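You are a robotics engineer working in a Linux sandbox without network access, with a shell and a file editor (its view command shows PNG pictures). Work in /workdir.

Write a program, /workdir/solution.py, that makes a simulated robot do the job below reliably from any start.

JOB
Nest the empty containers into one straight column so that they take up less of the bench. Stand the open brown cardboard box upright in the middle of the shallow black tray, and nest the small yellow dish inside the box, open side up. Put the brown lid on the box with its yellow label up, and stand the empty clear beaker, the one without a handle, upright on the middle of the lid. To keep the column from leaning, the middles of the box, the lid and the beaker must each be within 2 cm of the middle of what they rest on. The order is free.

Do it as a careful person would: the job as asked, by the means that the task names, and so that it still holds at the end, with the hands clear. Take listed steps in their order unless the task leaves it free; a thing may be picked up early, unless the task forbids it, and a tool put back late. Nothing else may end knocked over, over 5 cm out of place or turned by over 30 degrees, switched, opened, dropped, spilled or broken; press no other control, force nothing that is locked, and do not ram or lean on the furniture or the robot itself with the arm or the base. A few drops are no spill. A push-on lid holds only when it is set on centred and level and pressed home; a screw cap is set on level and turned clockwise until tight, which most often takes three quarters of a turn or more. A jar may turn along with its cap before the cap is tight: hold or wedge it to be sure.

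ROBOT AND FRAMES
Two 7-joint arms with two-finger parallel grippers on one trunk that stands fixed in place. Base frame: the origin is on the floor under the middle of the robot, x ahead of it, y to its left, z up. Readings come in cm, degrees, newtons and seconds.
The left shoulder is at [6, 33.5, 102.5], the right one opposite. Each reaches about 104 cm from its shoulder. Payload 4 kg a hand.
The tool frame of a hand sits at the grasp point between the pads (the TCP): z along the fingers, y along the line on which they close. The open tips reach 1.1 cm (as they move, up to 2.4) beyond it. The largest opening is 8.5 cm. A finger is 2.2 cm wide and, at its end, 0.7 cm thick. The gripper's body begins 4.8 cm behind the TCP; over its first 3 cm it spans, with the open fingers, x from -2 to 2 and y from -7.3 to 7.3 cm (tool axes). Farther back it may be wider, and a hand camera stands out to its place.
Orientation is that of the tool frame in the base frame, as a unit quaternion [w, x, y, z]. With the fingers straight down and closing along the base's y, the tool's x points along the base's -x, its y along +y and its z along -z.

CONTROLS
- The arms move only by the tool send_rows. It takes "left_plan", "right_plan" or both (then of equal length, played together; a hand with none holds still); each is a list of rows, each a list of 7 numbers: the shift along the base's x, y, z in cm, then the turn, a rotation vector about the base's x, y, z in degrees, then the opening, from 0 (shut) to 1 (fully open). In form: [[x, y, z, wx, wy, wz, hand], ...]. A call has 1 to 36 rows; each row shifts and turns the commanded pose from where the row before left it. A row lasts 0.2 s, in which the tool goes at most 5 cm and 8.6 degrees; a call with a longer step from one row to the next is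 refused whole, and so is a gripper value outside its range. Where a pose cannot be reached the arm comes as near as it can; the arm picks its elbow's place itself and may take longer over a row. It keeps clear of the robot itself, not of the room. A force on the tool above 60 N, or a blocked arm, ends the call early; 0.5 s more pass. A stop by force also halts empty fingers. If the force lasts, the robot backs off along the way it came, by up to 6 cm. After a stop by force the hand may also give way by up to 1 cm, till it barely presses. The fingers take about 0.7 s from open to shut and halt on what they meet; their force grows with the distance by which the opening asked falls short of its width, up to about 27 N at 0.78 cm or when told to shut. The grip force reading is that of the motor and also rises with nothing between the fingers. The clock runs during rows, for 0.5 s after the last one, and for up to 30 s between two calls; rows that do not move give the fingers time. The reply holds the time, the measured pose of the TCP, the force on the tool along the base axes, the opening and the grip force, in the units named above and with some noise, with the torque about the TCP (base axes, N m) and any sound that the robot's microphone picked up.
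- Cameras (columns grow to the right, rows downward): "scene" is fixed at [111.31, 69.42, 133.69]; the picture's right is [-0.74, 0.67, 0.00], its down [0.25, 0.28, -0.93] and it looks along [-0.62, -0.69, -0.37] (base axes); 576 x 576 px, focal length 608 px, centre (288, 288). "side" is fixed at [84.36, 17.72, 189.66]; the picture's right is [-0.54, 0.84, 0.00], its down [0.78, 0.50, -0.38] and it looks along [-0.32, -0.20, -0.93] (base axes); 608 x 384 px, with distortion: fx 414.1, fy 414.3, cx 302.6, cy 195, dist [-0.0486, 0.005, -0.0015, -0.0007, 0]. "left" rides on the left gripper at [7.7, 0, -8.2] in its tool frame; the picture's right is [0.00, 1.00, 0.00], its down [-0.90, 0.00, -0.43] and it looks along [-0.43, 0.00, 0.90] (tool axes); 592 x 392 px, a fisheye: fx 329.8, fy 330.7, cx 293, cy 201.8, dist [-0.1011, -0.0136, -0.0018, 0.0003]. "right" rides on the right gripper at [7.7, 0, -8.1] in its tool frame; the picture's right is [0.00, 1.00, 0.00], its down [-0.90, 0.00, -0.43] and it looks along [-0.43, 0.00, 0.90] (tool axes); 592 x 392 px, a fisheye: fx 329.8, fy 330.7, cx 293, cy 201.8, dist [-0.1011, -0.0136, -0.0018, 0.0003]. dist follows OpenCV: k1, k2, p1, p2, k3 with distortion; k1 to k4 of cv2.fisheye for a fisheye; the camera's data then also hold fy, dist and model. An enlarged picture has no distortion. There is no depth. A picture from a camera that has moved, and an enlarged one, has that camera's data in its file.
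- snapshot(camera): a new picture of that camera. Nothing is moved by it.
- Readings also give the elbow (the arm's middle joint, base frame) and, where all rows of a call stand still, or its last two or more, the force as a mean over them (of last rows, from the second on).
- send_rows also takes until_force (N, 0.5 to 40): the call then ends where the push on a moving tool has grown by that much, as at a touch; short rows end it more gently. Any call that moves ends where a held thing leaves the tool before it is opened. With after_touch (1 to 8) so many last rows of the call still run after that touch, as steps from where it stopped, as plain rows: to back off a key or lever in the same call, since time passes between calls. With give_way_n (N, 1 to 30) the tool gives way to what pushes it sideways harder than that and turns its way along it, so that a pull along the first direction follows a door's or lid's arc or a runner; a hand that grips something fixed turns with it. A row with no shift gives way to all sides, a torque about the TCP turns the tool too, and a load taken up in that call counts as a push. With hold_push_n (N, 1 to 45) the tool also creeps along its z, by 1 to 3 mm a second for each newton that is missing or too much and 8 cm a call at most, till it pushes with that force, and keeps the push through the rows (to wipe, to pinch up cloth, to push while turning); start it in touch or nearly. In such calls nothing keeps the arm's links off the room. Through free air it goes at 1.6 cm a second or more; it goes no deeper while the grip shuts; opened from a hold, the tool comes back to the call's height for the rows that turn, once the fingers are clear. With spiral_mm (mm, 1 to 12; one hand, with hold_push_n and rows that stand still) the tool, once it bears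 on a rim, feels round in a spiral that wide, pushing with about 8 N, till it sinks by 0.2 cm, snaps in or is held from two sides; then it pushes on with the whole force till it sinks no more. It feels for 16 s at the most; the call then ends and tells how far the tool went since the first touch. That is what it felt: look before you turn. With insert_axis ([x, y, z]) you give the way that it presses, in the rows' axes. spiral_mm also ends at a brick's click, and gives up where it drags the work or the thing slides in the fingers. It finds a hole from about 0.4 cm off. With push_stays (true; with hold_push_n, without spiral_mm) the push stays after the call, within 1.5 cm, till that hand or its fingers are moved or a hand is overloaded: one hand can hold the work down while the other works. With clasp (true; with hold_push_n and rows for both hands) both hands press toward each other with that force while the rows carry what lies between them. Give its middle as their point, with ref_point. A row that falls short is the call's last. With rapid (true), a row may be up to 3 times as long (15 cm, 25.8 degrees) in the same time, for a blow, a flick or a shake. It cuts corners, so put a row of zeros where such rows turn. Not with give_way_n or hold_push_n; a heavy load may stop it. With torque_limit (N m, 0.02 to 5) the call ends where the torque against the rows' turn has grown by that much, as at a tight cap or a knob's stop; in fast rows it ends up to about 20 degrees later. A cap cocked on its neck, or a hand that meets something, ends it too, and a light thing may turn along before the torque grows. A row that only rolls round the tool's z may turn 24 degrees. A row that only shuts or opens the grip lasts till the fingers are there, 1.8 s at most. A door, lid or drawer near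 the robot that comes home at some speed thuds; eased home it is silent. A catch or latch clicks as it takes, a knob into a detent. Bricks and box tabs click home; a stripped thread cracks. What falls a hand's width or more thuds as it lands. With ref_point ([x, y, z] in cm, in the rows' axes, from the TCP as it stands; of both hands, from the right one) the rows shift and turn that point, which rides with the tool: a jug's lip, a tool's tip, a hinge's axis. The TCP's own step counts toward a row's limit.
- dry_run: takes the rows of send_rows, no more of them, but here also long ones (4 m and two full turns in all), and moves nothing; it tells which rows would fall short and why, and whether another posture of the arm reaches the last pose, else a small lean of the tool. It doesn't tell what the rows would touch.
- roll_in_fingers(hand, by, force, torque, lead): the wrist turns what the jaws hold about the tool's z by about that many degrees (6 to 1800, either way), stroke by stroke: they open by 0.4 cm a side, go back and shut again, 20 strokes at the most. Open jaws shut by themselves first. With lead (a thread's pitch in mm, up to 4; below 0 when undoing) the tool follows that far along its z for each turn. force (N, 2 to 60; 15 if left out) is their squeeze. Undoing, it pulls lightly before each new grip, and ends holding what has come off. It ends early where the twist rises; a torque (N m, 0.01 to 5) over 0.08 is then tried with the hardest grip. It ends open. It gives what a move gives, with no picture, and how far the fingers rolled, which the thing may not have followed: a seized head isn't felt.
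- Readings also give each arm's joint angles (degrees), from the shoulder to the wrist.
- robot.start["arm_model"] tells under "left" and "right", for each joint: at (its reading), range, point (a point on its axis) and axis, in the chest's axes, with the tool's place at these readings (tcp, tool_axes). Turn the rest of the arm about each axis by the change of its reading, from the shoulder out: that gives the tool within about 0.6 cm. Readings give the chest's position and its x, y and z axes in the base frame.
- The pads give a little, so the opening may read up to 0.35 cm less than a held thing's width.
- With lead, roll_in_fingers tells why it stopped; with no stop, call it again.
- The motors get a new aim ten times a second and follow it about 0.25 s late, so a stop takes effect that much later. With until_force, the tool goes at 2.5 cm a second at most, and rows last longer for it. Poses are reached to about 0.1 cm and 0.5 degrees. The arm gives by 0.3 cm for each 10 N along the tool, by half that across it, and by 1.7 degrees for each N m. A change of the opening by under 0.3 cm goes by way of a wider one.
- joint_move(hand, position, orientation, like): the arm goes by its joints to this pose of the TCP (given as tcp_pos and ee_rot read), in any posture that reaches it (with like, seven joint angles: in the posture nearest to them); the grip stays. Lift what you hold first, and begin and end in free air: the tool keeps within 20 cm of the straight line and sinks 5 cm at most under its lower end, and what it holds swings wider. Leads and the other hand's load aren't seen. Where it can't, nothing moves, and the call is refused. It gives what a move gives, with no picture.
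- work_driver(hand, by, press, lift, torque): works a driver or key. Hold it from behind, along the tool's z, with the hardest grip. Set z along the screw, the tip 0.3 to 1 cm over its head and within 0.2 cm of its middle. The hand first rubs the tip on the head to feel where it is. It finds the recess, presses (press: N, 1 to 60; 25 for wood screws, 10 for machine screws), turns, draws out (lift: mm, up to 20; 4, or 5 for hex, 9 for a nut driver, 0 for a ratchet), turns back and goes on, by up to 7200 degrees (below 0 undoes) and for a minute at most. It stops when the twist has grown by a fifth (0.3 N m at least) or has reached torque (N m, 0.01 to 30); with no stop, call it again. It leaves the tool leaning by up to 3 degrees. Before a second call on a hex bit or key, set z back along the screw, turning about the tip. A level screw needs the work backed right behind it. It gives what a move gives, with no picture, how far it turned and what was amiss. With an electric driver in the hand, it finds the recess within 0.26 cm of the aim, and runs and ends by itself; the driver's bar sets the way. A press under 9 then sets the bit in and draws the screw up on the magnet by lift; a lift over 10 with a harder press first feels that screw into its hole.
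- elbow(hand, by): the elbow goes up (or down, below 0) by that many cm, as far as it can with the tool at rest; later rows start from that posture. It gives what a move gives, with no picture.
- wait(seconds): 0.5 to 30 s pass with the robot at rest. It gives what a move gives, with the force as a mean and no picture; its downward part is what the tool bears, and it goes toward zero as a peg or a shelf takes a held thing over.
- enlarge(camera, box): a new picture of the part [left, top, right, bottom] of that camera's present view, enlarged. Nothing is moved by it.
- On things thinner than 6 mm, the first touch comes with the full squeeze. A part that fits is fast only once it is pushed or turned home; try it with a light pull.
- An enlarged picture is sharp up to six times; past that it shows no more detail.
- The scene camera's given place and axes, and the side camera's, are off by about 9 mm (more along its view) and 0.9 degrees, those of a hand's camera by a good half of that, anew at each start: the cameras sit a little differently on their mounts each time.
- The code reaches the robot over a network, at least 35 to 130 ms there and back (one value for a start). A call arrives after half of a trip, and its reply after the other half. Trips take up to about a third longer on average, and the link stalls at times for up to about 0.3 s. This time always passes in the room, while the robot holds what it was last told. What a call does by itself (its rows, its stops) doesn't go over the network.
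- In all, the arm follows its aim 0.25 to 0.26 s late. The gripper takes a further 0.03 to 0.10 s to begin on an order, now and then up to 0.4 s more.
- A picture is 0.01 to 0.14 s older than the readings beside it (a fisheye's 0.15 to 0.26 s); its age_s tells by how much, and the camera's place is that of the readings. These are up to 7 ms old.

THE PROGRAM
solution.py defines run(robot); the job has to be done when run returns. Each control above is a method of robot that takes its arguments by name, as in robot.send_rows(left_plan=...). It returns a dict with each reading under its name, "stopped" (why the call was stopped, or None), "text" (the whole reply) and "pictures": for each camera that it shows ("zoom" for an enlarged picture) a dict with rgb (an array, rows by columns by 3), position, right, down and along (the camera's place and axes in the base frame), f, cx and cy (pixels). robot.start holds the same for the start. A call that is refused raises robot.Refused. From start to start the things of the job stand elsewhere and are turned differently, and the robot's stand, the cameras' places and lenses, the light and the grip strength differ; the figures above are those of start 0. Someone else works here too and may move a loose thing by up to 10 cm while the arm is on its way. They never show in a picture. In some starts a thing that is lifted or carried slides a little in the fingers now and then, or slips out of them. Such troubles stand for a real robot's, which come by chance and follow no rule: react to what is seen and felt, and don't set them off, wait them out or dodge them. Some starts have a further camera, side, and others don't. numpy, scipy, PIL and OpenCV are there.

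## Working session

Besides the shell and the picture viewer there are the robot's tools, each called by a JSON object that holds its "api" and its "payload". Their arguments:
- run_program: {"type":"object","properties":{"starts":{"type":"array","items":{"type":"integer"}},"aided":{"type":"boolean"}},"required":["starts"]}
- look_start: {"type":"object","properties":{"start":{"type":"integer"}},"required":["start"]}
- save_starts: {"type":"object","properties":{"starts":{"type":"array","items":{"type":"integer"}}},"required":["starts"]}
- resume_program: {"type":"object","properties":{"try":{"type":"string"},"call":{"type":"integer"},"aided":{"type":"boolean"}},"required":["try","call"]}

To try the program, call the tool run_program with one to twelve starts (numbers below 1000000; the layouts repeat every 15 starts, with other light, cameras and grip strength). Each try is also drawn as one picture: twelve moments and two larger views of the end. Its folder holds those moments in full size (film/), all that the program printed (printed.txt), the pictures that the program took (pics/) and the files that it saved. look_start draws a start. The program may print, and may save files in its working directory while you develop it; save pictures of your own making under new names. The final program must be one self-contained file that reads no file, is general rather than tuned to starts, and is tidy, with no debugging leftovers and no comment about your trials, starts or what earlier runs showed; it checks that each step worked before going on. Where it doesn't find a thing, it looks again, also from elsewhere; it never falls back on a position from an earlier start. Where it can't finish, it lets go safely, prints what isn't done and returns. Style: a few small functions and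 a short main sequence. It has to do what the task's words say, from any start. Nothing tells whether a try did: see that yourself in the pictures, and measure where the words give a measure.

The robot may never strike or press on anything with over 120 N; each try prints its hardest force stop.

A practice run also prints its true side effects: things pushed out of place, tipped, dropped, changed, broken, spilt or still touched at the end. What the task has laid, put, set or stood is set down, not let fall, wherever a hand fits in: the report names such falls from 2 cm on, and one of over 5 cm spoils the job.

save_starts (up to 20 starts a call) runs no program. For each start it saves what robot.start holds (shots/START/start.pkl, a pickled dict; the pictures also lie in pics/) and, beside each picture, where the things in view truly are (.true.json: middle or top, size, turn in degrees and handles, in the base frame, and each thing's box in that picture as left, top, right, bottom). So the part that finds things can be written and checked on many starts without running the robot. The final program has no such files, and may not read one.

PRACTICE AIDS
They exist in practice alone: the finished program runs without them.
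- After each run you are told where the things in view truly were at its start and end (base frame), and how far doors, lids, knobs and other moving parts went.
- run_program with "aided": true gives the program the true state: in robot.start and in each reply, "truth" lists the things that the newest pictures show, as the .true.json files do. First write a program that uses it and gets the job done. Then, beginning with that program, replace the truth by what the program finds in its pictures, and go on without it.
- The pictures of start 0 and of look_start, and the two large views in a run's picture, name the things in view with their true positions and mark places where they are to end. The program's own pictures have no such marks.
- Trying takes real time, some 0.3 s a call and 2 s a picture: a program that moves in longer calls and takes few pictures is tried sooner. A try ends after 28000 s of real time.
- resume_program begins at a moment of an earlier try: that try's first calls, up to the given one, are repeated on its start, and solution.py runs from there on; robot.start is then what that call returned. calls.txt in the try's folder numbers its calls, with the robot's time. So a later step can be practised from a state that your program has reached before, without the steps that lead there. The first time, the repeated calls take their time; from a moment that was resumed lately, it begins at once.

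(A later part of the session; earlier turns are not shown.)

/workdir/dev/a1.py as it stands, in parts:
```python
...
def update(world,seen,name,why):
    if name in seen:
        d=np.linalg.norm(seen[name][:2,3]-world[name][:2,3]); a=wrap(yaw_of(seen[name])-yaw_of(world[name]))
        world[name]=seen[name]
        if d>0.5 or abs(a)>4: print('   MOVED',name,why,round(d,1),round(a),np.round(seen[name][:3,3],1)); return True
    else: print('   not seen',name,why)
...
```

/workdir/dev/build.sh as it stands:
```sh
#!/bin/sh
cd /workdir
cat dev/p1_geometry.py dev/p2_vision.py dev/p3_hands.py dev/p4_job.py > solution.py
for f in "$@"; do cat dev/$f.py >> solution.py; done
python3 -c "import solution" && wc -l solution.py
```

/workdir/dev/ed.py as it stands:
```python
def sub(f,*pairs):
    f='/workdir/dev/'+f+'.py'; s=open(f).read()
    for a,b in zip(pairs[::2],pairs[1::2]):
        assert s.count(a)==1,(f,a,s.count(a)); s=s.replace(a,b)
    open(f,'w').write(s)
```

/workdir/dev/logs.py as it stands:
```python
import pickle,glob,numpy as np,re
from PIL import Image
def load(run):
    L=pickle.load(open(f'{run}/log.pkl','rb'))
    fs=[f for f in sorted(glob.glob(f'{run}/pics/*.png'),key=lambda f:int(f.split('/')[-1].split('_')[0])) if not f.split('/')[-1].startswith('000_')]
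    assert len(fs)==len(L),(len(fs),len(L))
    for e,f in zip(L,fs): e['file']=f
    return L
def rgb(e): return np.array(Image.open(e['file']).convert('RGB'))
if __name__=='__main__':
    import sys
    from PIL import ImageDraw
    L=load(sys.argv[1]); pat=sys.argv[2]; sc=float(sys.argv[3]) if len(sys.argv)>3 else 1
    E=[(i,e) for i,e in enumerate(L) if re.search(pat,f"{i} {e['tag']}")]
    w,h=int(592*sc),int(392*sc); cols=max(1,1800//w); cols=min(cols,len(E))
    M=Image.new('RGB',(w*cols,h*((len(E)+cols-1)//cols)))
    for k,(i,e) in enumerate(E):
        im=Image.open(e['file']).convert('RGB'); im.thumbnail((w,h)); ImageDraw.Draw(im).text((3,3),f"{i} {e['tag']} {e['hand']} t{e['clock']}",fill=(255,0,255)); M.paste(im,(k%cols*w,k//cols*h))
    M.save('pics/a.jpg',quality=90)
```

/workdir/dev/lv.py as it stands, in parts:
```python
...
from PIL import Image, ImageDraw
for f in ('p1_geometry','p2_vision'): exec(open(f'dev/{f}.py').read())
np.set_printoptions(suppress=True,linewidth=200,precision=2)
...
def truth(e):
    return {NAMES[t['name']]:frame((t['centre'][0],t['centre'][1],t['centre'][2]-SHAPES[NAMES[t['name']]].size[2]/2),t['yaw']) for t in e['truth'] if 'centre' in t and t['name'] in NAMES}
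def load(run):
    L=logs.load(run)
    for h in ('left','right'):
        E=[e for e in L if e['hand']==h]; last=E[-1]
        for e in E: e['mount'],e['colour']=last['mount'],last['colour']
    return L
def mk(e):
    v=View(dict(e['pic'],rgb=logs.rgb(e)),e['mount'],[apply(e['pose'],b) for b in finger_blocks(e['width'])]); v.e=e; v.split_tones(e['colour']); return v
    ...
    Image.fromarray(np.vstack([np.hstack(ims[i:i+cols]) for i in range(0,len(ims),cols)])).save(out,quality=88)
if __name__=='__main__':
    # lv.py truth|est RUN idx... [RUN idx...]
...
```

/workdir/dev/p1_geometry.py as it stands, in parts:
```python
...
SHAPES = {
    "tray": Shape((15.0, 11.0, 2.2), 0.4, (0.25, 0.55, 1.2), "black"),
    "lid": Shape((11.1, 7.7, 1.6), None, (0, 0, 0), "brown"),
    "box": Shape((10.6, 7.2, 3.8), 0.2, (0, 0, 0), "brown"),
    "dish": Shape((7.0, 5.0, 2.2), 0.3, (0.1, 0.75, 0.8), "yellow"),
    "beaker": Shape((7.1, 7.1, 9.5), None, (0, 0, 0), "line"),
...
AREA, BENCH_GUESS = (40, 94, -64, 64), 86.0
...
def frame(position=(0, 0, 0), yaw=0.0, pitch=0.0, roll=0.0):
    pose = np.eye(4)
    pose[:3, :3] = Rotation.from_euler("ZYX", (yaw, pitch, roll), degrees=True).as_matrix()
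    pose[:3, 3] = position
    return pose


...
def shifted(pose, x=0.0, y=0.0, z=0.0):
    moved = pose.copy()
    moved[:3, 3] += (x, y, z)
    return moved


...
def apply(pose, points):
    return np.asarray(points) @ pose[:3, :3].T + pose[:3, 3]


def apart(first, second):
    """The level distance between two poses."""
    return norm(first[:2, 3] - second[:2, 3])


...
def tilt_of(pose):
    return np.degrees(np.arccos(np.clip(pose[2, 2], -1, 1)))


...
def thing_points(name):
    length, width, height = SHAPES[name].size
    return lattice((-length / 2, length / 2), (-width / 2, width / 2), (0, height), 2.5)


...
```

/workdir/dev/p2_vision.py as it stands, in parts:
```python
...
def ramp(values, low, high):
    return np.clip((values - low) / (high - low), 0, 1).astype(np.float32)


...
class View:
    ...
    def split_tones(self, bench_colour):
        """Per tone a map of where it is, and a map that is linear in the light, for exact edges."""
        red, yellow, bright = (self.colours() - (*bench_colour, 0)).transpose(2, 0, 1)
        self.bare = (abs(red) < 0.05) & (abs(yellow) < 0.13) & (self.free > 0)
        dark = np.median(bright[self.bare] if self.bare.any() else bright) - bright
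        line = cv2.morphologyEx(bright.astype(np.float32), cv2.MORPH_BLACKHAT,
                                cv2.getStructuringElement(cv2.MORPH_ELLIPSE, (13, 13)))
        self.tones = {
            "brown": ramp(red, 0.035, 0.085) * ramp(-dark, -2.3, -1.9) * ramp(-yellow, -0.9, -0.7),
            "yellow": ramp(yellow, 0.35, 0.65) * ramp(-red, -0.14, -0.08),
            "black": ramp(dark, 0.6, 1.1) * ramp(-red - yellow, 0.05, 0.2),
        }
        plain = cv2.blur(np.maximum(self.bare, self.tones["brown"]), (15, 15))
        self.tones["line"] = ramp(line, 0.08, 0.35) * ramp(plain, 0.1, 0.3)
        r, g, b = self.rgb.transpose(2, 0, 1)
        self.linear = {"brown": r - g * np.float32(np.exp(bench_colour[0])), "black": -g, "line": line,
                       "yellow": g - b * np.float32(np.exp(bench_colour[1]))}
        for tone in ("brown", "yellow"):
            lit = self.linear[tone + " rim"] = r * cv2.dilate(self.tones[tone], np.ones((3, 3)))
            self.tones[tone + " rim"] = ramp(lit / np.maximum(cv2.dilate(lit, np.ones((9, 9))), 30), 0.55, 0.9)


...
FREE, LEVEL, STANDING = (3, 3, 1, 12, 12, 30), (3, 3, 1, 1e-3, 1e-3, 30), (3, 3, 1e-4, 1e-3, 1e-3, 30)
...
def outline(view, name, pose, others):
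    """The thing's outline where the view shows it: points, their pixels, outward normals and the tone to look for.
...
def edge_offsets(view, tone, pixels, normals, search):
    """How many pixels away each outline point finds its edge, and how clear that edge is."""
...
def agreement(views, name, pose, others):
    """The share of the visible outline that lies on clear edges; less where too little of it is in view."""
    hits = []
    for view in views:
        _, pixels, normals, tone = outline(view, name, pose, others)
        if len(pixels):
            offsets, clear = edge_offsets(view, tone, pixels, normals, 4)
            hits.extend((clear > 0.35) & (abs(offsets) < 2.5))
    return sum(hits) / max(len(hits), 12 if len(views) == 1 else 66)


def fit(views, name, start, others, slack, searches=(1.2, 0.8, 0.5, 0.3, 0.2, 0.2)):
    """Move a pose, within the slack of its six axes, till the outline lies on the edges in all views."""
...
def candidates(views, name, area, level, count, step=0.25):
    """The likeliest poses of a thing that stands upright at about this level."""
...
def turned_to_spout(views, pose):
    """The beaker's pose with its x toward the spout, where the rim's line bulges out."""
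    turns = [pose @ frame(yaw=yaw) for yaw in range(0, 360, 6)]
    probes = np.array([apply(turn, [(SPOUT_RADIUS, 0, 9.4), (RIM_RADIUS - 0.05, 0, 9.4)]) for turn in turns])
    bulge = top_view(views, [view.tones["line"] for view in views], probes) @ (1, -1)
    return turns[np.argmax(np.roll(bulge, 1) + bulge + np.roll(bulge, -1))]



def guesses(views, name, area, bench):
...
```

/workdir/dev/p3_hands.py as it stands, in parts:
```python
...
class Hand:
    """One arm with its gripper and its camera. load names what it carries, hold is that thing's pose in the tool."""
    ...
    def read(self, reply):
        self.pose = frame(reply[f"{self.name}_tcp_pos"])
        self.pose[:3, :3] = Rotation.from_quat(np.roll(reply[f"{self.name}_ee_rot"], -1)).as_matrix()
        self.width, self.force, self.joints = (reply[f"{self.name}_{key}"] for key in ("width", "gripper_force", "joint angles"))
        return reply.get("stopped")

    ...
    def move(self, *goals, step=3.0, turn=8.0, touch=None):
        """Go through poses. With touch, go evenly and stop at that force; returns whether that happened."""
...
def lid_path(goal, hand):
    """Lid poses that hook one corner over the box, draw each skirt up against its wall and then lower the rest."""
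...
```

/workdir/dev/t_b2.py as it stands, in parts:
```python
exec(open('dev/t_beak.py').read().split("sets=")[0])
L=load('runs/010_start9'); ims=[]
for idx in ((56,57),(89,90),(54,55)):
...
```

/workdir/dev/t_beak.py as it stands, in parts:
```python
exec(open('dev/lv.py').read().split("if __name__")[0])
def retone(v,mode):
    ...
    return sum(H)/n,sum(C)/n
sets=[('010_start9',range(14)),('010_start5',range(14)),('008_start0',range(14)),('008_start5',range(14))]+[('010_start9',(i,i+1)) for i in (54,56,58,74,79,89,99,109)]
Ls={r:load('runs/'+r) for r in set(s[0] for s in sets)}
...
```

View /workdir/pics/a.jpg

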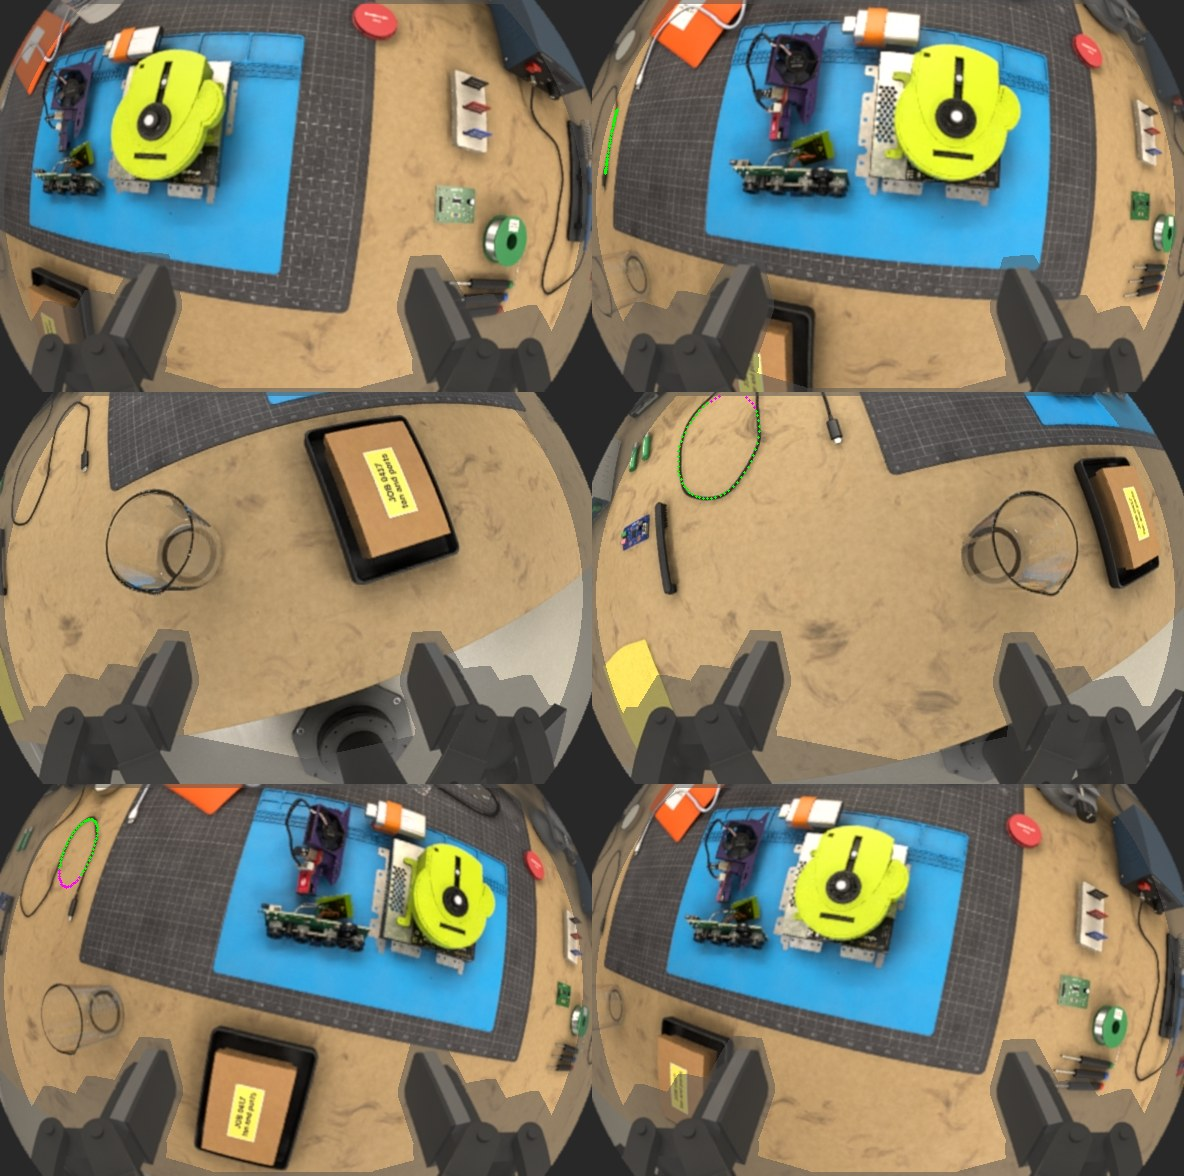

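```bash
cd /workdir && python3 - <<'E'
exec(open('dev/ed.py').read())
sub('p2_vision','''        plain = cv2.blur(np.maximum(self.bare, self.tones["brown"]), (15, 15))
        self.tones["line"] = ramp(line, 0.08, 0.35) * ramp(plain, 0.1, 0.3)
''','',
'''ramp(-red - yellow, 0.05, 0.2),
''','''ramp(-red - yellow, 0.05, 0.2),
            "line": ramp(line - cv2.blur(line, (25, 25)), 0.04, 0.3),
''',
'''    """The share of the visible outline that lies on clear edges; less where too little of it is in view."""
    hits = []
    for view in views:
        _, pixels, normals, tone = outline(view, name, pose, others)
        if len(pixels):
            offsets, clear = edge_offsets(view, tone, pixels, normals, 4)
            hits.extend((clear > 0.35) & (abs(offsets) < 2.5))
    return sum(hits) / max(len(hits), 12 if len(views) == 1 else 66)
''','''    """The share of the visible outline that lies on clear edges; of several views, two must bear it out."""
    hits, total = [0, 0], 0
    for view in views:
        _, pixels, normals, tone = outline(view, name, pose, others)
        if len(pixels):
            offsets, clear = edge_offsets(view, tone, pixels, normals, 4)
            hits.append(np.sum((clear > 0.35) & (abs(offsets) < 2.5)))
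            total += len(pixels)
    support = sorted(hits)[-1] / 10 if len(views) == 1 else sorted(hits)[-2] / 25
    return sum(hits) / max(total, 1) * min(support, 1)
''',
'''    return turns[np.argmax(np.roll(bulge, 1) + bulge + np.roll(bulge, -1))]


''','''    return turns[np.argmax(np.roll(bulge, 1) + bulge + np.roll(bulge, -1))]

''')
E
cat > dev/t_false.py <<'E'
exec(open('dev/lv.py').read().split("if __name__")[0])
import sys
def test(L,idx,names,tag):
    V=[mk(L[i]) for i in idx]; T={}
    for i in idx: T.update(truth(L[i]))
    out=[]
    for n in names:
        if n not in T: continue
        tr=None; fa=[(0,None)]
        for k,s in enumerate([p for lv in (0,3) for p in candidates(V,n,AREA,86+lv,4)]):
            P=fit(V,n,fit(V,n,s,{},STANDING,(1.2,0.8)),{},FREE); a=agreement(V,n,P,{})
            low=apply(P,thing_points(n))[:,2].min()-86
            if apart(P,T[n])<1.5:
                if tr is None or a>tr[1]+0.03: tr=(k,round(a,2))
            elif -0.6<low<5: fa.append((round(a,2),np.r_[P[:3,3],tilt_of(P)].round()))
        out.append(f"{n} {tr} F{max(fa,key=lambda f:f[0])}".replace('array','').replace('np.float64',''))
    print(tag,idx[0],' | '.join(out))
if __name__=='__main__':
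  for r in ('010_start9','010_start5','008_start0','008_start5'): test(load('runs/'+r),range(14),list(SHAPES),r)
  L=load('runs/010_start9')
  for i in (54,56,58,74,79,89,99,109): test(L,(i,i+1),['beaker'],'9')
E
python3 dev/t_false.py
```

```text
010_start9 0 tray (0, (1.0)) F((0.38), ([90., -4., 87.,  8.])) | lid (0, (0.87)) F((0.44), ([ 69., -31.,  87.,   7.])) | box (0, (0.86)) F((0.52), ([ 68., -32.,  86.,   3.])) | dish (1, (1.0)) F((0.35), ([ 90., -19.,  89.,  15.])) | beaker (0, (0.75)) F((0.22), ([ 80., -53.,  89.,  17.]))
010_start5 0 tray (0, (0.98)) F((0.38), ([ 92., -63.,  88.,   7.])) | lid (0, (1.0)) F((0.51), ([ 67., -15.,  87.,   1.])) | box (0, (1.0)) F(0, None) | dish (0, (0.97)) F((0.44), ([ 90., -16.,  89.,  18.])) | beaker (0, (0.84)) F((0.3), ([89., 14., 89.,  4.]))
008_start0 0 tray (0, (0.98)) F((0.38), ([ 92., -63.,  88.,   4.])) | lid (0, (1.0)) F((0.55), ([ 55., -22.,  87.,   3.])) | box (0, (1.0)) F(0, None) | dish (0, (1.0)) F((0.37), ([ 91., -16.,  86.,  10.])) | beaker (0, (0.87)) F((0.28), ([77., 41., 89.,  3.]))
008_start5 0 tray (0, (0.98)) F((0.42), ([ 92., -63.,  88.,   5.])) | lid (0, (0.99)) F((0.52), ([ 67., -15.,  88.,   1.])) | box (0, (1.0)) F(0, None) | dish (0, (0.97)) F((0.42), ([ 92., -16.,  86.,   1.])) | beaker (0, (0.86)) F((0.27), ([78., 41., 90.,  4.]))
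9 54 beaker (0, (0.0)) F((0.01), ([70., -6., 89.,  2.]))
9 56 beaker None F(0, None)
9 58 beaker None F((0.35), ([ 89., -60.,  89.,  11.]))
9 74 beaker (0, (0.9)) F((0.13), ([82., 35., 87.,  4.]))
9 79 beaker (0, (0.94)) F((0.3), ([82., 34., 89.,  4.]))
9 89 beaker (0, (0.95)) F((0.07), ([65.,  5., 86.,  4.]))
9 99 beaker (0, (0.92)) F((0.14), ([68.,  5., 86.,  1.]))
9 109 beaker (0, (0.93)) F((0.06), ([66.,  5., 86.,  2.]))
```

```bash
cd /workdir && sed -i 's|sorted(hits)\[-2\] / 25|sorted(hits)[-2] / 15|' dev/p2_vision.py && dev/build.sh p9_debug
```

```text
1083 solution.py
```

{"api": "run_program", "payload": {"starts": [5,2,12], "aided": true}}

```text
start 5: the program ran to its end; ended at 281 s after 181 calls; force stops 0; side effects: none; picture: runs/011_start5/film.png
truly, at the start (base frame, cm): repair job box middle [67.1, -15.3, 87.9], turned 0.0 degrees; antistatic tray top [67.0, 0.0, 86.3], turned 0.0 degrees; scrap dish middle [69.0, 33.1, 87.1], turned 121.0 degrees; repair job box top [67.1, -15.3, 86.2], turned 0.0 degrees; job box lid middle [67.0, -35.0, 86.8], turned 0.0 degrees; lab beaker middle [72.5, 22.9, 90.7], turned 102.0 degrees; antistatic tray middle [67.0, 0.0, 87.1], turned 0.0 degrees; job label middle [67.0, -35.0, 87.6], turned 0.0 degrees
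truly, at the end (base frame, cm): repair job box middle [67.1, 0.3, 88.3], turned 2.0 degrees; antistatic tray top [67.0, 0.0, 86.3], turned 0.0 degrees; scrap dish middle [66.3, 0.2, 87.7], turned 2.0 degrees; repair job box top [67.1, 0.3, 86.6], turned 2.0 degrees; job box lid middle [67.2, 0.3, 89.6], turned 2.0 degrees; lab beaker middle [67.1, -0.2, 95.2], turned 141.0 degrees; fine screwdriver middle [77.1, -47.6, 86.5], turned 92.0 degrees; fine screwdriver middle [78.8, -48.0, 86.5], turned 90.0 degrees; antistatic brush middle [79.0, 52.0, 86.8], turned 0.0 degrees; fine screwdriver middle [80.5, -48.4, 86.5], turned 88.0 degrees; supply lead plug middle [83.8, 30.0, 86.3], turned -90.0 degrees; solder reel middle [84.2, -50.5, 87.3], turned -90.0 degrees; cleaning cloth middle [61.8, 66.8, 86.1]; green test board middle [88.5, -43.5, 86.5], turned -86.0 degrees; blue audio board middle [83.5, 58.2, 86.5], turned -98.0 degrees; supply lead middle [91.6, 39.9, 86.3]
truly, parts that move: fan push switch slides from 0 (shut) to 3 (open) mm: -0 at the start, -0 to -0 on the way, -0 at the end; reset lever turns from 0 (shut) to 22 (open) degrees: -0 at the start, -0 to -0 on the way, -0 at the end; disc hub turns from 0 (shut) to 360 (open) degrees: -0 at the start, -0 to -0 on the way, -0 at the end; fan rotor turns from 0 (shut) to 360 (open) degrees: 0 at the start, 0 to 0 on the way, 0 at the end
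t153   travel dish direct cost [156.   1.]
t162   hold #30 dish was [-0.06 -0.07  0.08  0.28  0.46  0.  ] now [ 0.01  0.07 -0.07  0.06  0.66  0.  ] agr 1.00 w 0.29
t162   confirm #30 tray [-0.08  0.01  0.09  0.05  0.    0.  ] agr 0.77 62 shift 0.09
t169    stop: stopped in row 27 (left hand): touch
t169   release dish off goal [ 0.   -0.04 -0.1 ] w 0.29
t179   find #32 tray [ 0.03 -0.02  0.09  0.05  0.    0.  ] agr 0.96 
t179   find #32 box [0.05 0.02 0.09 0.37 0.   0.  ] agr 1.00 
t179   find #32 dish [ 0.11  0.03  0.09 -0.53  0.    0.  ] agr 0.99 
t189   find #34 lid [ 0.02 -0.01  0.09  0.04  0.    0.  ] agr 1.00 
t189 PICK lid right [ 66.71 -35.01  88.04   0.04  20.    -0.  ]
t192   confirm #35 lid [ 0.02 -0.02  0.09  0.06  0.    0.  ] agr 1.00 99 shift 0.00
t196   confirm #36 lid [ 0.01  0.    0.09 -0.04  0.    0.  ] agr 1.00 77 shift 0.02
t199   lifted w 7.71 7.27 16.4
t199 PUT lid [66.65  0.12 90.81  1.21 20.04 -0.2 ]
t199   travel lid direct cost [49.  0.]
t205   hold #37 lid was [-0.05 -0.07  0.05  0.38  0.1   0.  ] now [0.02 0.02 0.11 0.09 0.31 0.  ] agr 1.00 w 7.71
t205   confirm #37 tray [-0.17 -0.01  0.09 -0.14  0.    0.  ] agr 0.89 19 shift 0.20
t222    stop: stopped in row 6 (right hand): touch
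t222   release lid off goal [0.24 0.23 0.04] w 7.71
t231   find #39 tray [-0.01  0.    0.09 -0.04  0.    0.  ] agr 0.81 
t231   find #39 lid [-0.   -0.02  0.09 -0.59  0.    0.  ] agr 1.00 
t243   find #41 beaker [ 0.04  0.15  0.14 -0.    0.    0.  ] agr 0.93 
t243 PICK beaker left [ 72.56  23.04  93.98 -38.    20.    -0.  ]
t246   confirm #42 beaker [ 0.06  0.12  0.14 -0.    0.    0.  ] agr 0.95 60 shift 0.04
t252   confirm #43 beaker [-0.    0.13  0.14 -0.    0.    0.  ] agr 0.74 31 shift 0.07
t256   lifted w 6.92 6.55 16.3
t256 PUT beaker [67.21  0.32 98.52  1.4  19.84  0.02]
t256   travel beaker direct cost [42.4  0. ]
t260   hold #44 beaker was [-0.13  0.11  0.15  0.44  0.39  0.  ] now [-0.04  0.23  0.08  0.48  3.26  0.  ] agr 0.89 w 6.92
t260   confirm #44 lid [ 0.16 -0.07  0.09 -0.48  0.    0.  ] agr 0.68 104 shift 0.17
t264    stop: stopped in row 8 (left hand): touch
t264   release beaker off goal [-0.06 -0.    0.05] w 6.92
t274   find #46 tray [ 0.07 -0.01  0.09  0.13  0.    0.  ] agr 0.76 
t274   find #46 lid [ 0.   -0.06  0.09 -0.64  0.    0.  ] agr 0.77 
t274   find #46 beaker [-0.09  0.1   0.09  0.39  0.    0.  ] agr 0.93 
The column stands.
t90 box: the box is not where it was
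placed ['box', 'dish', 'lid', 'beaker'] pics 47 t 281 cpu 28

start 2: the program ran to its end; ended at 461 s after 294 calls; force stops 0; side effects: none; picture: runs/011_start2/film.png
truly, at the start (base frame, cm): repair job box middle [74.6, -20.3, 87.9], turned 0.0 degrees; antistatic tray top [72.0, 0.0, 86.3], turned 0.0 degrees; scrap dish middle [58.3, 27.7, 87.1], turned -89.0 degrees; repair job box top [74.6, -20.3, 86.2], turned 0.0 degrees; job box lid middle [72.0, -35.0, 86.8], turned 0.0 degrees; lab beaker middle [61.7, 40.0, 90.7], turned 16.0 degrees; job label middle [72.0, -35.0, 87.6], turned 0.0 degrees; antistatic tray middle [72.0, 0.0, 87.1], turned 0.0 degrees
truly, at the end (base frame, cm): repair job box middle [73.0, 0.1, 88.3], turned 0.0 degrees; antistatic tray top [72.0, 0.0, 86.3], turned 0.0 degrees; scrap dish middle [73.9, 0.1, 87.7], turned -180.0 degrees; repair job box top [73.0, 0.1, 86.6], turned 0.0 degrees; job box lid middle [72.9, 0.1, 89.6], turned 0.0 degrees; lab beaker middle [72.8, -0.1, 95.2], turned 18.0 degrees; fine screwdriver middle [82.1, -47.6, 86.5], turned 92.0 degrees; fine screwdriver middle [83.8, -48.0, 86.5], turned 90.0 degrees; antistatic brush middle [84.0, 52.0, 86.8], turned 0.0 degrees; fine screwdriver middle [85.5, -48.4, 86.5], turned 88.0 degrees; cleaning cloth middle [66.8, 66.8, 86.1]; supply lead plug middle [88.8, 30.0, 86.3], turned -90.0 degrees; solder reel middle [89.2, -50.5, 87.3], turned -90.0 degrees; green test board middle [93.5, -43.5, 86.5], turned -86.0 degrees; blue audio board middle [88.5, 58.2, 86.5], turned -98.0 degrees
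truly, parts that move: reset lever turns from 0 (shut) to 22 (open) degrees: -0 at the start, -0 to -0 on the way, -0 at the end; disc hub turns from 0 (shut) to 360 (open) degrees: -0 at the start, -0 to -0 on the way, -0 at the end; lens sled slides from 0 (shut) to 11 (open) mm: 0 at the start, 0 to 0 on the way, 0 at the end; fan push switch slides from 0 (shut) to 3 (open) mm: -0 at the start, -0 to -0 on the way, -0 at the end; fan rotor turns from 0 (shut) to 360 (open) degrees: 0 at the start, 0 to 0 on the way, 0 at the end
0.12  0.28  3.  ] now [ 0.06 -0.04 -0.    0.06  2.16  3.  ] agr 1.00 w 7.72
t351    stop: stopped in row 9 (left hand): touch
t351   release lid off goal [-0.02 -0.08  0.03] w 7.72
t360   find #59 tray [ 0.05  0.03 -0.01 -0.04  0.    0.  ] agr 0.75 
t360   find #59 dish [ 0.04 -0.03 -0.01  0.28  0.    0.  ] agr 0.96 
t360   find #59 box [-0.03  0.06 -0.01  0.07  0.    0.  ] agr 0.93 
t369   find #61 lid [ 0.02 -0.03 -0.01 -0.03  0.    0.  ] agr 1.00 
t369 PICK lid left [72.71 16.97 87.94 -0.03 20.   -0.  ]
t372   confirm #62 lid [ 0.05 -0.02 -0.01 -0.02  0.    0.  ] agr 1.00 95 shift 0.04
t377   confirm #63 lid [ 0.02 -0.04 -0.01 -0.07  0.    0.  ] agr 1.00 76 shift 0.04
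t380   lifted w 7.72 7.27 22.9
t380 PUT lid [72.4   0.41 90.68  0.36 19.81  0.08]
t380   travel lid direct cost [40.9  0. ]
t384   hold #64 lid was [ 0.09 -0.04 -0.01 -0.07  0.    0.  ] now [ 0.12 -0.04  0.17  0.12  2.62  0.  ] agr 1.00 w 7.72
t384   confirm #64 tray [ 0.07 -0.07 -0.01  0.42  0.    0.  ] agr 0.87 30 shift 0.10
t401    stop: stopped in row 6 (left hand): touch
t401   release lid off goal [ 0.27 -0.33  0.28] w 7.72
t411   find #66 tray [ 0.05  0.02 -0.01 -0.08  0.    0.  ] agr 0.96 
t411   find #66 lid [ 0.04  0.03 -0.01  0.05  0.    0.  ] agr 0.92 
t419   find #68 beaker [ 0.24 -0.    0.04  2.    0.    0.  ] agr 0.96 
t419 PICK beaker left [61.98 40.   93.94 -2.   30.   -0.  ]
t422   confirm #69 beaker [0.16 0.   0.04 2.   0.   0.  ] agr 0.95 60 shift 0.08
t428   confirm #70 beaker [0.17 0.01 0.04 2.   0.   0.  ] agr 0.90 30 shift 0.01
t432   lifted w 6.86 6.55 19.7
t432 PUT beaker [72.94  0.12 98.4  -0.11 30.16 -0.37]
t432   travel beaker direct cost [49.8  0. ]
t440   hold #71 beaker was [ 0.13  0.08 -0.07  2.23  0.19  0.  ] now [ 0.14  0.07 -0.03  2.22  0.25  0.  ] agr 1.00 w 6.86
t440   confirm #71 lid [ 0.13  0.04 -0.01 -0.05  0.    0.  ] agr 0.62 104 shift 0.09
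t443    stop: stopped in row 7 (left hand): touch
t443   release beaker off goal [ 0.06 -0.03  0.07] w 6.86
t454   find #73 tray [ 0.09  0.05 -0.01  0.03  0.    0.  ] agr 0.76 
t454   find #73 lid NOT FOUND
t454   find #73 beaker [ 0.21  0.1  -0.01  2.14  0.    0.  ] agr 0.88 
The column stands.
t90 box: the box is not where it was
t225 lid: the lid did not come to rest at the right height
t226 aside lid
t282 lid: the lid did not come to rest at the right height
t284 aside lid
t341 lid: the lid did not come to rest at the right height
t342 aside lid
placed ['box', 'dish', 'lid', 'beaker'] pics 74 t 461 cpu 33

start 12: the program ran to its end; ended at 796 s after 482 calls; force stops 0; side effects: none; picture: runs/011_start12/film.png
truly, at the start (base frame, cm): repair job box middle [54.0, -17.9, 87.9], turned 0.0 degrees; antistatic tray top [62.0, 5.0, 86.3], turned 0.0 degrees; scrap dish middle [49.2, 14.6, 87.1], turned -95.0 degrees; repair job box top [54.0, -17.9, 86.2], turned 0.0 degrees; job box lid middle [62.0, -30.0, 86.8], turned 0.0 degrees; lab beaker middle [57.4, 33.3, 90.7], turned -73.0 degrees; antistatic tray middle [62.0, 5.0, 87.1], turned 0.0 degrees; job label middle [62.0, -30.0, 87.6], turned 0.0 degrees
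truly, at the end (base frame, cm): repair job box middle [62.4, 4.4, 88.3], turned 0.0 degrees; antistatic tray top [62.0, 5.2, 86.3], turned 0.0 degrees; scrap dish middle [61.6, 4.3, 87.7], turned -180.0 degrees; repair job box top [62.4, 4.4, 86.6], turned 0.0 degrees; job box lid middle [62.4, 4.4, 89.6], turned 1.0 degrees; lab beaker middle [57.4, 33.3, 90.7], turned -73.0 degrees; job label middle [62.4, 4.4, 90.4], turned 1.0 degrees; antistatic tray middle [62.0, 5.2, 87.1], turned 0.0 degrees; four-port controller board middle [82.6, 2.6, 88.2], turned -90.0 degrees; reset lever middle [82.0, 7.9, 89.4], turned to -0.0 degrees (shut 0.0, open 22.0); fan push switch middle [88.0, 5.9, 90.3], slid to -0.0 (shut 0.0, open 0.3); card adapter middle [84.2, -10.4, 90.9], turned -88.0 degrees; card loader board middle [84.0, -11.3, 88.2], turned -88.0 degrees; printed fan bracket middle [90.0, 4.9, 89.0], turned -94.0 degrees; silicone soldering mat middle [86.4, -4.7, 86.4], turned -89.0 degrees; fine screwdriver middle [72.1, -42.6, 86.5], turned 92.0 degrees
truly, parts that move: fan push switch slides from 0 (shut) to 3 (open) mm: -0 at the start, -0 to -0 on the way, -0 at the end; reset lever turns from 0 (shut) to 22 (open) degrees: -0 at the start, -0 to -0 on the way, -0 at the end; disc hub turns from 0 (shut) to 360 (open) degrees: -0 at the start, -0 to -0 on the way, -0 at the end; lens sled slides from 0 (shut) to 11 (open) mm: 0 at the start, 0 to 0 on the way, 0 at the end; fan rotor turns from 0 (shut) to 360 (open) degrees: 0 at the start, 0 to 0 on the way, 0 at the end; voltage dial turns from 0 (shut) to 240 (open) degrees: 0 at the start, 0 to 0 on the way, 0 at the end; bench supply power switch turns from -12 (shut) to 12 (open) degrees: -12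 at the start, -12 to -12 on the way, -12 at the end
  0.02  0.08 -0.11  0.21  2.  ] now [-0.08  0.    0.04 -0.3   1.43  2.  ] agr 1.00 w 7.71
t738    stop: stopped in row 9 (left hand): touch
t738   release lid off goal [0.03 0.13 0.03] w 7.71
t748    off aim #109 [0.17 0.23 0.32] 0.3 [33.6, 21.3, -1.9, 95.5, 6.7, 38.3, -12.5]
t748   find #109 tray [-0.14  0.04 -0.    0.31  0.    0.  ] agr 0.83 
t748   find #109 dish [-0.09 -0.03 -0.    0.41  0.    0.  ] agr 1.00 
t748   find #109 box [-0.13  0.01 -0.   -0.33  0.    0.  ] agr 1.00 
t758   find #111 lid [-0.13 -0.04 -0.    0.15  0.    0.  ] agr 1.00 
t758 PICK lid left [72.67 41.16 87.95  0.15 20.    0.  ]
t761   confirm #112 lid [-0.12 -0.06 -0.    0.27  0.    0.  ] agr 1.00 98 shift 0.02
t766   confirm #113 lid [-0.09 -0.08 -0.    0.18  0.    0.  ] agr 1.00 76 shift 0.03
t769   lifted w 7.73 7.27 13.4
t769 PUT lid [61.83  4.64 90.78  0.76 19.92 -0.16]
t769   travel lid direct cost [64.3  0. ]
t776   hold #114 lid was [-0.11 -0.03  0.03 -0.37  0.14  0.  ] now [-0.05 -0.04  0.1  -0.28  1.36  0.  ] agr 1.00 w 7.73
t776   confirm #114 tray [-0.26  0.02 -0.    0.28  0.    0.  ] agr 0.94 31 shift 0.12
t793    stop: stopped in row 7 (left hand): touch
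t793   release lid off goal [ 0.29 -0.21  0.13] w 7.73
Traceback (most recent call last):
  File "solution.py", line 1078, in run
    try: _run(Proxy(robot))
         ~~~~^^^^^^^^^^^^^^
  File "solution.py", line 980, in run
    advance(bench, name)
    ~~~~~~~^^^^^^^^^^^^^
  File "solution.py", line 1021, in <lambda>
    new = lambda *a, **k: g(old, *a, **k)
                          ~^^^^^^^^^^^^^^
  File "solution.py", line 1073, in _
    if len(LOG) > 110: raise KeyboardInterrupt
                       ^^^^^^^^^^^^^^^^^^^^^^^
KeyboardInterrupt
t471 aside lid
t568 lid: the lid did not come to rest at the right height
t569 aside lid
t635 lid: the lid did not come to rest at the right height
t636 aside lid
t726 lid: the lid did not come to rest at the right height
t728 aside lid
Traceback (most recent call last):
  File "solution.py", line 1078, in run
    try: _run(Proxy(robot))
         ~~~~^^^^^^^^^^^^^^
  File "solution.py", line 980, in run
    advance(bench, name)
    ~~~~~~~^^^^^^^^^^^^^
  File "solution.py", line 1021, in <lambda>
    new = lambda *a, **k: g(old, *a, **k)
                          ~^^^^^^^^^^^^^^
  File "solution.py", line 1073, in _
    if len(LOG) > 110: raise KeyboardInterrupt
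                       ^^^^^^^^^^^^^^^^^^^^^^^
KeyboardInterrupt

placed ['box', 'dish'] pics 115 t 796 cpu 49
```

```bash
cd /workdir && grep -n -E "PUT lid|hold.*lid|stop:|lid:|release lid|find.* box|lifted" runs/011_start2/printed.txt | sed -n 8,60p | cut -c1-200; sed -n 1,3p runs/011_start2/calls.txt; grep -n -E " 2(0[5-9]|1[0-9]|2[0-9])\.[0-9] s" runs/011_start2/calls.txt | cut -c1-220
```

```text
36:t156   lifted w 0.29 0 35.8
41:t169    stop: stopped in row 25 (left hand): touch
44:t180   find #32 box [ 0.03  0.01 -0.01  0.23  0.    0.  ] agr 1.00 
50:t201   lifted w 7.73 7.27 24.1
51:t201 PUT lid [71.82  0.04 90.68  0.1  20.15  0.02]
53:t208   hold #37 lid was [ 0.02  0.11 -0.07  0.    0.02  0.  ] now [ 0.04  0.02  0.02 -0.08  0.4   0.  ] agr 1.00 w 7.73
55:t222    stop: stopped in row 10 (right hand): touch
56:t224    stop: stopped in row 5 (right hand): touch
57:t225 lid: the lid did not come to rest at the right height
59:t226   hold #38 lid was [ 0.08  0.01  0.1  -0.06  1.71  2.  ] now [ 0.08  0.01  0.16 -0.05  0.6   2.  ] agr 1.00 w 7.73
60:t226 PUT lid [63.68 13.98 87.73 -0.68 19.81  1.83]
63:t231   hold #39 lid was [-0.   -0.04  0.34  0.53  0.37  3.  ] now [ 0.   -0.03  0.02  0.36  2.33  3.  ] agr 1.00 w 7.73
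64:t235    stop: stopped in row 10 (right hand): touch
65:t235   release lid off goal [-0.03 -0.05  0.07] w 7.73
68:t244   find #41 box [ 0.08 -0.02 -0.01  0.32  0.    0.  ] agr 0.98 MOVED 0.8
69:t257   find #43 box [ 0.68 -0.03 -0.01  0.39  0.    0.  ] agr 0.86 
74:t269   lifted w 7.73 7.27 23.7
75:t269 PUT lid [72.8   0.81 90.73  0.48 19.92  0.02]
77:t274   hold #46 lid was [ 0.1  -0.02 -0.05 -0.34  0.39  0.  ] now [ 0.12  0.01  0.06 -0.28  1.59  0.  ] agr 1.00 w 7.73
79:t279    stop: stopped in row 9 (left hand): touch
80:t281    stop: stopped in row 6 (left hand): touch
81:t282 lid: the lid did not come to rest at the right height
83:t284   hold #47 lid was [ 0.1  -0.03  0.06  0.29 10.55  8.  ] now [ 0.08 -0.02  0.09  0.15  9.79  8.  ] agr 1.00 w 7.73
84:t284 PUT lid [72.69 16.99 87.78 -0.5  20.71  1.54]
87:t288   hold #48 lid was [0.05 0.   0.09 0.07 0.23 1.  ] now [0.06 0.01 0.03 0.23 0.75 1.  ] agr 1.00 w 7.73
88:t292    stop: stopped in row 9 (left hand): touch
89:t292   release lid off goal [-0.    0.08  0.11] w 7.73
92:t301   find #50 box [ 0.02  0.03 -0.01  0.14  0.    0.  ] agr 0.96 
97:t321   lifted w 7.72 7.27 23.6
98:t321 PUT lid [72.24  0.87 90.71  0.16 20.04  0.12]
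100:t325   hold #55 lid was [ 0.04 -0.05 -0.09  0.15  0.35  1.  ] now [ 0.08 -0.05  0.08  0.25  2.68  1.  ] agr 1.00 w 7.72
102:t338    stop: stopped in row 7 (left hand): touch
103:t340    stop: stopped in row 5 (left hand): touch
104:t341 lid: the lid did not come to rest at the right height
106:t342   hold #56 lid was [ 0.11 -0.07  0.18  0.12  2.74  1.  ] now [ 0.13 -0.05  0.21  0.07  2.76  1.  ] agr 1.00 w 7.72
107:t342 PUT lid [72.67 16.98 87.71 -0.87 19.18  2.65]
110:t347   hold #57 lid was [ 0.15 -0.07  0.12 -0.12  0.28  3.  ] now [ 0.06 -0.04 -0.    0.06  2.16  3.  ] agr 1.00 w 7.72
111:t351    stop: stopped in row 9 (left hand): touch
112:t351   release lid off goal [-0.02 -0.08  0.03] w 7.72
115:t360   find #59 box [-0.03  0.06 -0.01  0.07  0.    0.  ] agr 0.93 
120:t380   lifted w 7.72 7.27 22.9
121:t380 PUT lid [72.4   0.41 90.68  0.36 19.81  0.08]
123:t384   hold #64 lid was [ 0.09 -0.04 -0.01 -0.07  0.    0.  ] now [ 0.12 -0.04  0.17  0.12  2.62  0.  ] agr 1.00 w 7.72
125:t401    stop: stopped in row 6 (left hand): touch
126:t401   release lid off goal [ 0.27 -0.33  0.28] w 7.72
133:t432   lifted w 6.86 6.55 19.7
138:t443    stop: stopped in row 7 (left hand): touch
145:t225 lid: the lid did not come to rest at the right height
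147:t282 lid: the lid did not come to rest at the right height
149:t341 lid: the lid did not come to rest at the right height
1 2.1 s joint_move
2 5.9 s joint_move
3 7.5 s send_rows
136:136 206.7 s send_rows
137:137 207.8 s wait
138:138 208.0 s snapshot
139:139 211.5 s send_rows
140:140 219.4 s send_rows
141:141 222.0 s send_rows
142:142 223.6 s send_rows
143:143 225.1 s send_rows
144:144 226.2 s wait
145:145 226.3 s snapshot
146:146 229.8 s send_rows
```

```bash
cd /workdir && grep -n -E "PUT lid|hold.*lid|stop:|lid:|release lid|find.* box" runs/011_start12/printed.txt | sed -n 8,80p | cut -c1-180
```

```text
47:t183 PUT lid [61.61  5.41 90.72 -0.56 20.15  0.14]
49:t189   hold #32 lid was [-0.11 -0.15  0.04 -0.57  0.15  0.  ] now [-0.07 -0.07  0.14 -0.51  1.7   0.  ] agr 1.00 w 7.73
51:t204    stop: stopped in row 12 (right hand): touch
52:t205    stop: stopped in row 4 (right hand): touch
53:t206 lid: the lid did not come to rest at the right height
55:t207   hold #33 lid was [-0.02 -0.12  0.08 -0.39  1.33  3.  ] now [-0.03 -0.08  0.05 -0.27  1.55  3.  ] agr 1.00 w 7.73
56:t207 PUT lid [63.79 20.04 87.85 -0.78 18.8   1.54]
59:t212   hold #34 lid was [-0.1  -0.11  0.1   0.07  0.1   2.  ] now [-0.1  -0.13  0.08 -0.08  1.53  2.  ] agr 1.00 w 7.73
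60:t215    stop: stopped in row 9 (right hand): touch
61:t215   release lid off goal [-0.   -0.02  0.05] w 7.73
65:t225   find #36 box [-0.08 -0.06 -0.   -0.1   0.    0.  ] agr 1.00 MOVED 0.9
67:t236   find #38 box [-0.1  -0.04 -0.    0.07  0.    0.  ] agr 0.87 
75:t248 PUT lid [61.84  6.01 90.89  0.01 20.04  0.24]
77:t252   hold #41 lid was [-0.13  0.09  0.03  0.02  0.    0.  ] now [-0.11 -0.02  0.09  0.19  1.42  0.  ] agr 1.00 w 7.73
79:t265    stop: stopped in row 8 (left hand): touch
80:t266    stop: stopped in row 4 (left hand): touch
81:t268 lid: the lid did not come to rest at the right height
83:t269   hold #42 lid was [-0.09 -0.06  0.04  0.13  2.3   1.  ] now [-0.09 -0.07  0.05  0.05  1.73  1.  ] agr 1.00 w 7.73
84:t269 PUT lid [72.62 41.05 88.02 -0.39 19.23  0.97]
87:t276   hold #43 lid was [-0.05 -0.07  0.1  -0.04  0.23  1.  ] now [-0.07 -0.06  0.05  0.03  0.65  1.  ] agr 1.00 w 7.73
88:t279    stop: stopped in row 9 (left hand): touch
89:t279   release lid off goal [-0.07  0.07 -0.  ] w 7.73
92:t289   find #45 box [-0.12 -0.02 -0.    0.16  0.    0.  ] agr 1.00 MOVED 0.6
98:t309 PUT lid [62.52  5.44 90.76  0.06 20.15  0.14]
100:t316   hold #50 lid was [-0.07  0.15 -0.06 -0.04  0.34  0.  ] now [-0.11 -0.08  0.03 -0.28  0.57  0.  ] agr 1.00 w 7.72
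102:t330    stop: stopped in row 11 (left hand): touch
103:t331    stop: stopped in row 5 (left hand): touch
104:t332 lid: the lid did not come to rest at the right height
106:t333   hold #51 lid was [-0.1  -0.05  0.05  0.18  1.75  2.  ] now [-0.06 -0.    0.06  0.04  1.64  2.  ] agr 1.00 w 7.72
107:t333 PUT lid [69.93 44.04 87.86  0.16 20.67  0.43]
110:t341   hold #52 lid was [ 0.   -0.06  0.04 -0.12  0.06  0.  ] now [-0.04 -0.07  0.    0.09  0.19  0.  ] agr 1.00 w 7.72
111:t344    stop: stopped in row 9 (left hand): touch
112:t344   release lid off goal [0.05 0.04 0.02] w 7.72
115:t355   find #54 box [-0.06  0.03 -0.    0.46  0.    0.  ] agr 1.00 
121:t376 PUT lid [62.28  5.16 90.8   0.07 19.92 -0.06]
123:t384   hold #59 lid was [-0.05  0.01 -0.03 -0.36  0.01  0.  ] now [-0.05  0.01  0.03 -0.41  0.73  0.  ] agr 1.00 w 7.71
125:t398    stop: stopped in row 12 (left hand): touch
126:t399    stop: stopped in row 5 (left hand): touch
127:t401 lid: the lid did not come to rest at the right height
129:t402   hold #60 lid was [-0.08 -0.02  0.1   0.47  1.32  2.  ] now [-0.06 -0.02  0.08  0.53  1.04  2.  ] agr 1.00 w 7.71
130:t402 PUT lid [69.43 44.05 87.97 -0.07 19.4  -1.02]
133:t410   hold #61 lid was [-0.03 -0.03 -0.   -0.09  0.32  1.  ] now [-0.1  -0.08 -0.03 -0.33  0.69  1.  ] agr 1.00 w 7.71
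134:t413    stop: stopped in row 10 (left hand): touch
135:t413   release lid off goal [-0.06  0.03  0.01] w 7.71
138:t424   find #63 box [-0.06 -0.07 -0.    0.36  0.    0.  ] agr 0.93 
144:t445 PUT lid [62.78  4.63 90.78  0.44 19.92  0.06]
146:t453   hold #68 lid was [-0.04 -0.04 -0.01  0.26  0.    0.  ] now [-0.04 -0.05  0.1   0.45  2.14  0.  ] agr 1.00 w 7.72
148:t467    stop: stopped in row 14 (left hand): touch
149:t469    stop: stopped in row 5 (left hand): touch
150:t470 lid: the lid did not come to rest at the right height
152:t471   hold #69 lid was [-0.03 -0.06  0.06  0.43  0.25  2.  ] now [-0.02 -0.08  0.03  0.37  0.81  2.  ] agr 1.00 w 7.72
153:t471 PUT lid [69.73 44.05 87.91  0.43 19.11 -1.43]
156:t479   hold #70 lid was [-0.11  0.01  0.05 -0.23  0.32  2.  ] now [-0.1  -0.01 -0.   -0.23  1.27  2.  ] agr 1.00 w 7.72
157:t483    stop: stopped in row 9 (left hand): touch
158:t483   release lid off goal [0.01 0.01 0.03] w 7.72
161:t494   find #72 box [-0.11 -0.06 -0.    0.08  0.    0.  ] agr 0.99 MOVED 0.7
170:t515    stop: stopped in row 21 (left hand): touch
174:t524   find #77 box [-0.08 -0.05 -0.   -0.15  0.    0.  ] agr 1.00 
180:t543 PUT lid [61.51  4.7  90.61 -0.23 19.92 -0.16]
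182:t551   hold #82 lid was [-0.06  0.29  0.02  0.91  0.19  0.  ] now [-0.07  0.01  0.14  0.58  1.74  0.  ] agr 1.00 w 7.72
184:t565    stop: stopped in row 11 (left hand): touch
185:t566    stop: stopped in row 5 (left hand): touch
186:t568 lid: the lid did not come to rest at the right height
188:t569   hold #83 lid was [-0.05 -0.01  0.07 -0.07  1.29  3.  ] now [-0.03 -0.02  0.05 -0.02  1.95  3.  ] agr 1.00 w 7.72
189:t569 PUT lid [72.69 41.05 87.71  0.41 19.15 -0.83]
192:t576   hold #84 lid was [-0.04 -0.02  0.06 -0.17  0.46  1.  ] now [-0.07 -0.03  0.02 -0.24  0.92  1.  ] agr 1.00 w 7.72
193:t580    stop: stopped in row 9 (left hand): touch
194:t580   release lid off goal [-0.02  0.    0.07] w 7.72
197:t589   find #86 box [-0.09 -0.02 -0.    0.09  0.    0.  ] agr 1.00 MOVED 0.7
203:t611 PUT lid [61.98  4.07 90.75  0.19 20.04  0.04]
205:t618   hold #91 lid was [-0.04  0.23 -0.03 -0.    0.05  0.  ] now [-0.03 -0.01  0.06 -0.02  1.39  0.  ] agr 1.00 w 7.7
207:t632    stop: stopped in row 13 (left hand): touch
208:t634    stop: stopped in row 4 (left hand): touch
```

```bash
cd /workdir && cat > dev/x_lid.py <<'E'

import time
np.set_printoptions(suppress=True, linewidth=200, precision=2)
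NAMES = {'antistatic tray': 'tray', 'repair job box': 'box', 'scrap dish': 'dish', 'job box lid': 'lid', 'lab beaker': 'beaker'}
def tr(rep): return {NAMES[t['name']]: t for t in rep.get('truth', []) if 'centre' in t and t['name'] in NAMES}
def tp(t, n): return frame(np.subtract(t[n]['centre'], (0, 0, SHAPES[n].size[2] / 2)), t[n]['yaw'])
def mkhand(robot, name):
    h = Hand.__new__(Hand); h.robot, h.name, h.side = robot, name, 1 if name == 'left' else -1
    h.read(robot.wait(seconds=0.5)); h.aim = h.pose; h.load = None; return h
def show(robot, h, tag, cam=None):
    rep = robot.wait(seconds=0.5); h.read(rep); f = rep[h.name + '_force']; m = rep[h.name + '_moment']
    t = tr(robot.snapshot(camera=cam or h.name))
    print(tag, 'est', (h.pose @ h.hold @ frame((0, 0, .8)))[:3, 3], *[f"{n} {np.array(t[n]['centre'])} y{t[n]['yaw']:.1f} t{t[n]['tilt']:.1f}" for n in ('lid', 'box') if n in t], 'F', np.array(f), np.array(m))
    return t
def run(robot):
    h = mkhand(robot, 'right'); h.opening = 7.15
    rep = robot.snapshot(camera='scene'); t = tr(rep); print([x for x in rep['truth'] if x['name'] == 'job box lid'])
    h.hold = inv(h.pose) @ tp(t, 'lid'); goal = tp(t, 'box') @ frame((0, 0, 2.4))
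    if (inv(goal) @ h.pose @ h.hold)[0, 0] < 0: goal = goal @ frame(yaw=180)
    show(robot, h, 'start', 'scene')
    for k, p in enumerate(lid_path(goal, h)):
        s = h.move(p @ inv(h.hold), step=0.15 if k else 1, turn=0.8 if k else 3, touch=3 if k else None)
        show(robot, h, f'{k} {s}', 'scene')
    s = h.move(shifted(goal, z=-1.8) @ inv(h.hold), step=0.2, touch=5); show(robot, h, f'end {s}', 'scene')
    robot.enlarge(camera='scene', box=[200, 200, 400, 400])
E
cat dev/p1_geometry.py dev/p2_vision.py dev/p3_hands.py dev/x_lid.py > solution.py
```

```text
(no output)
```

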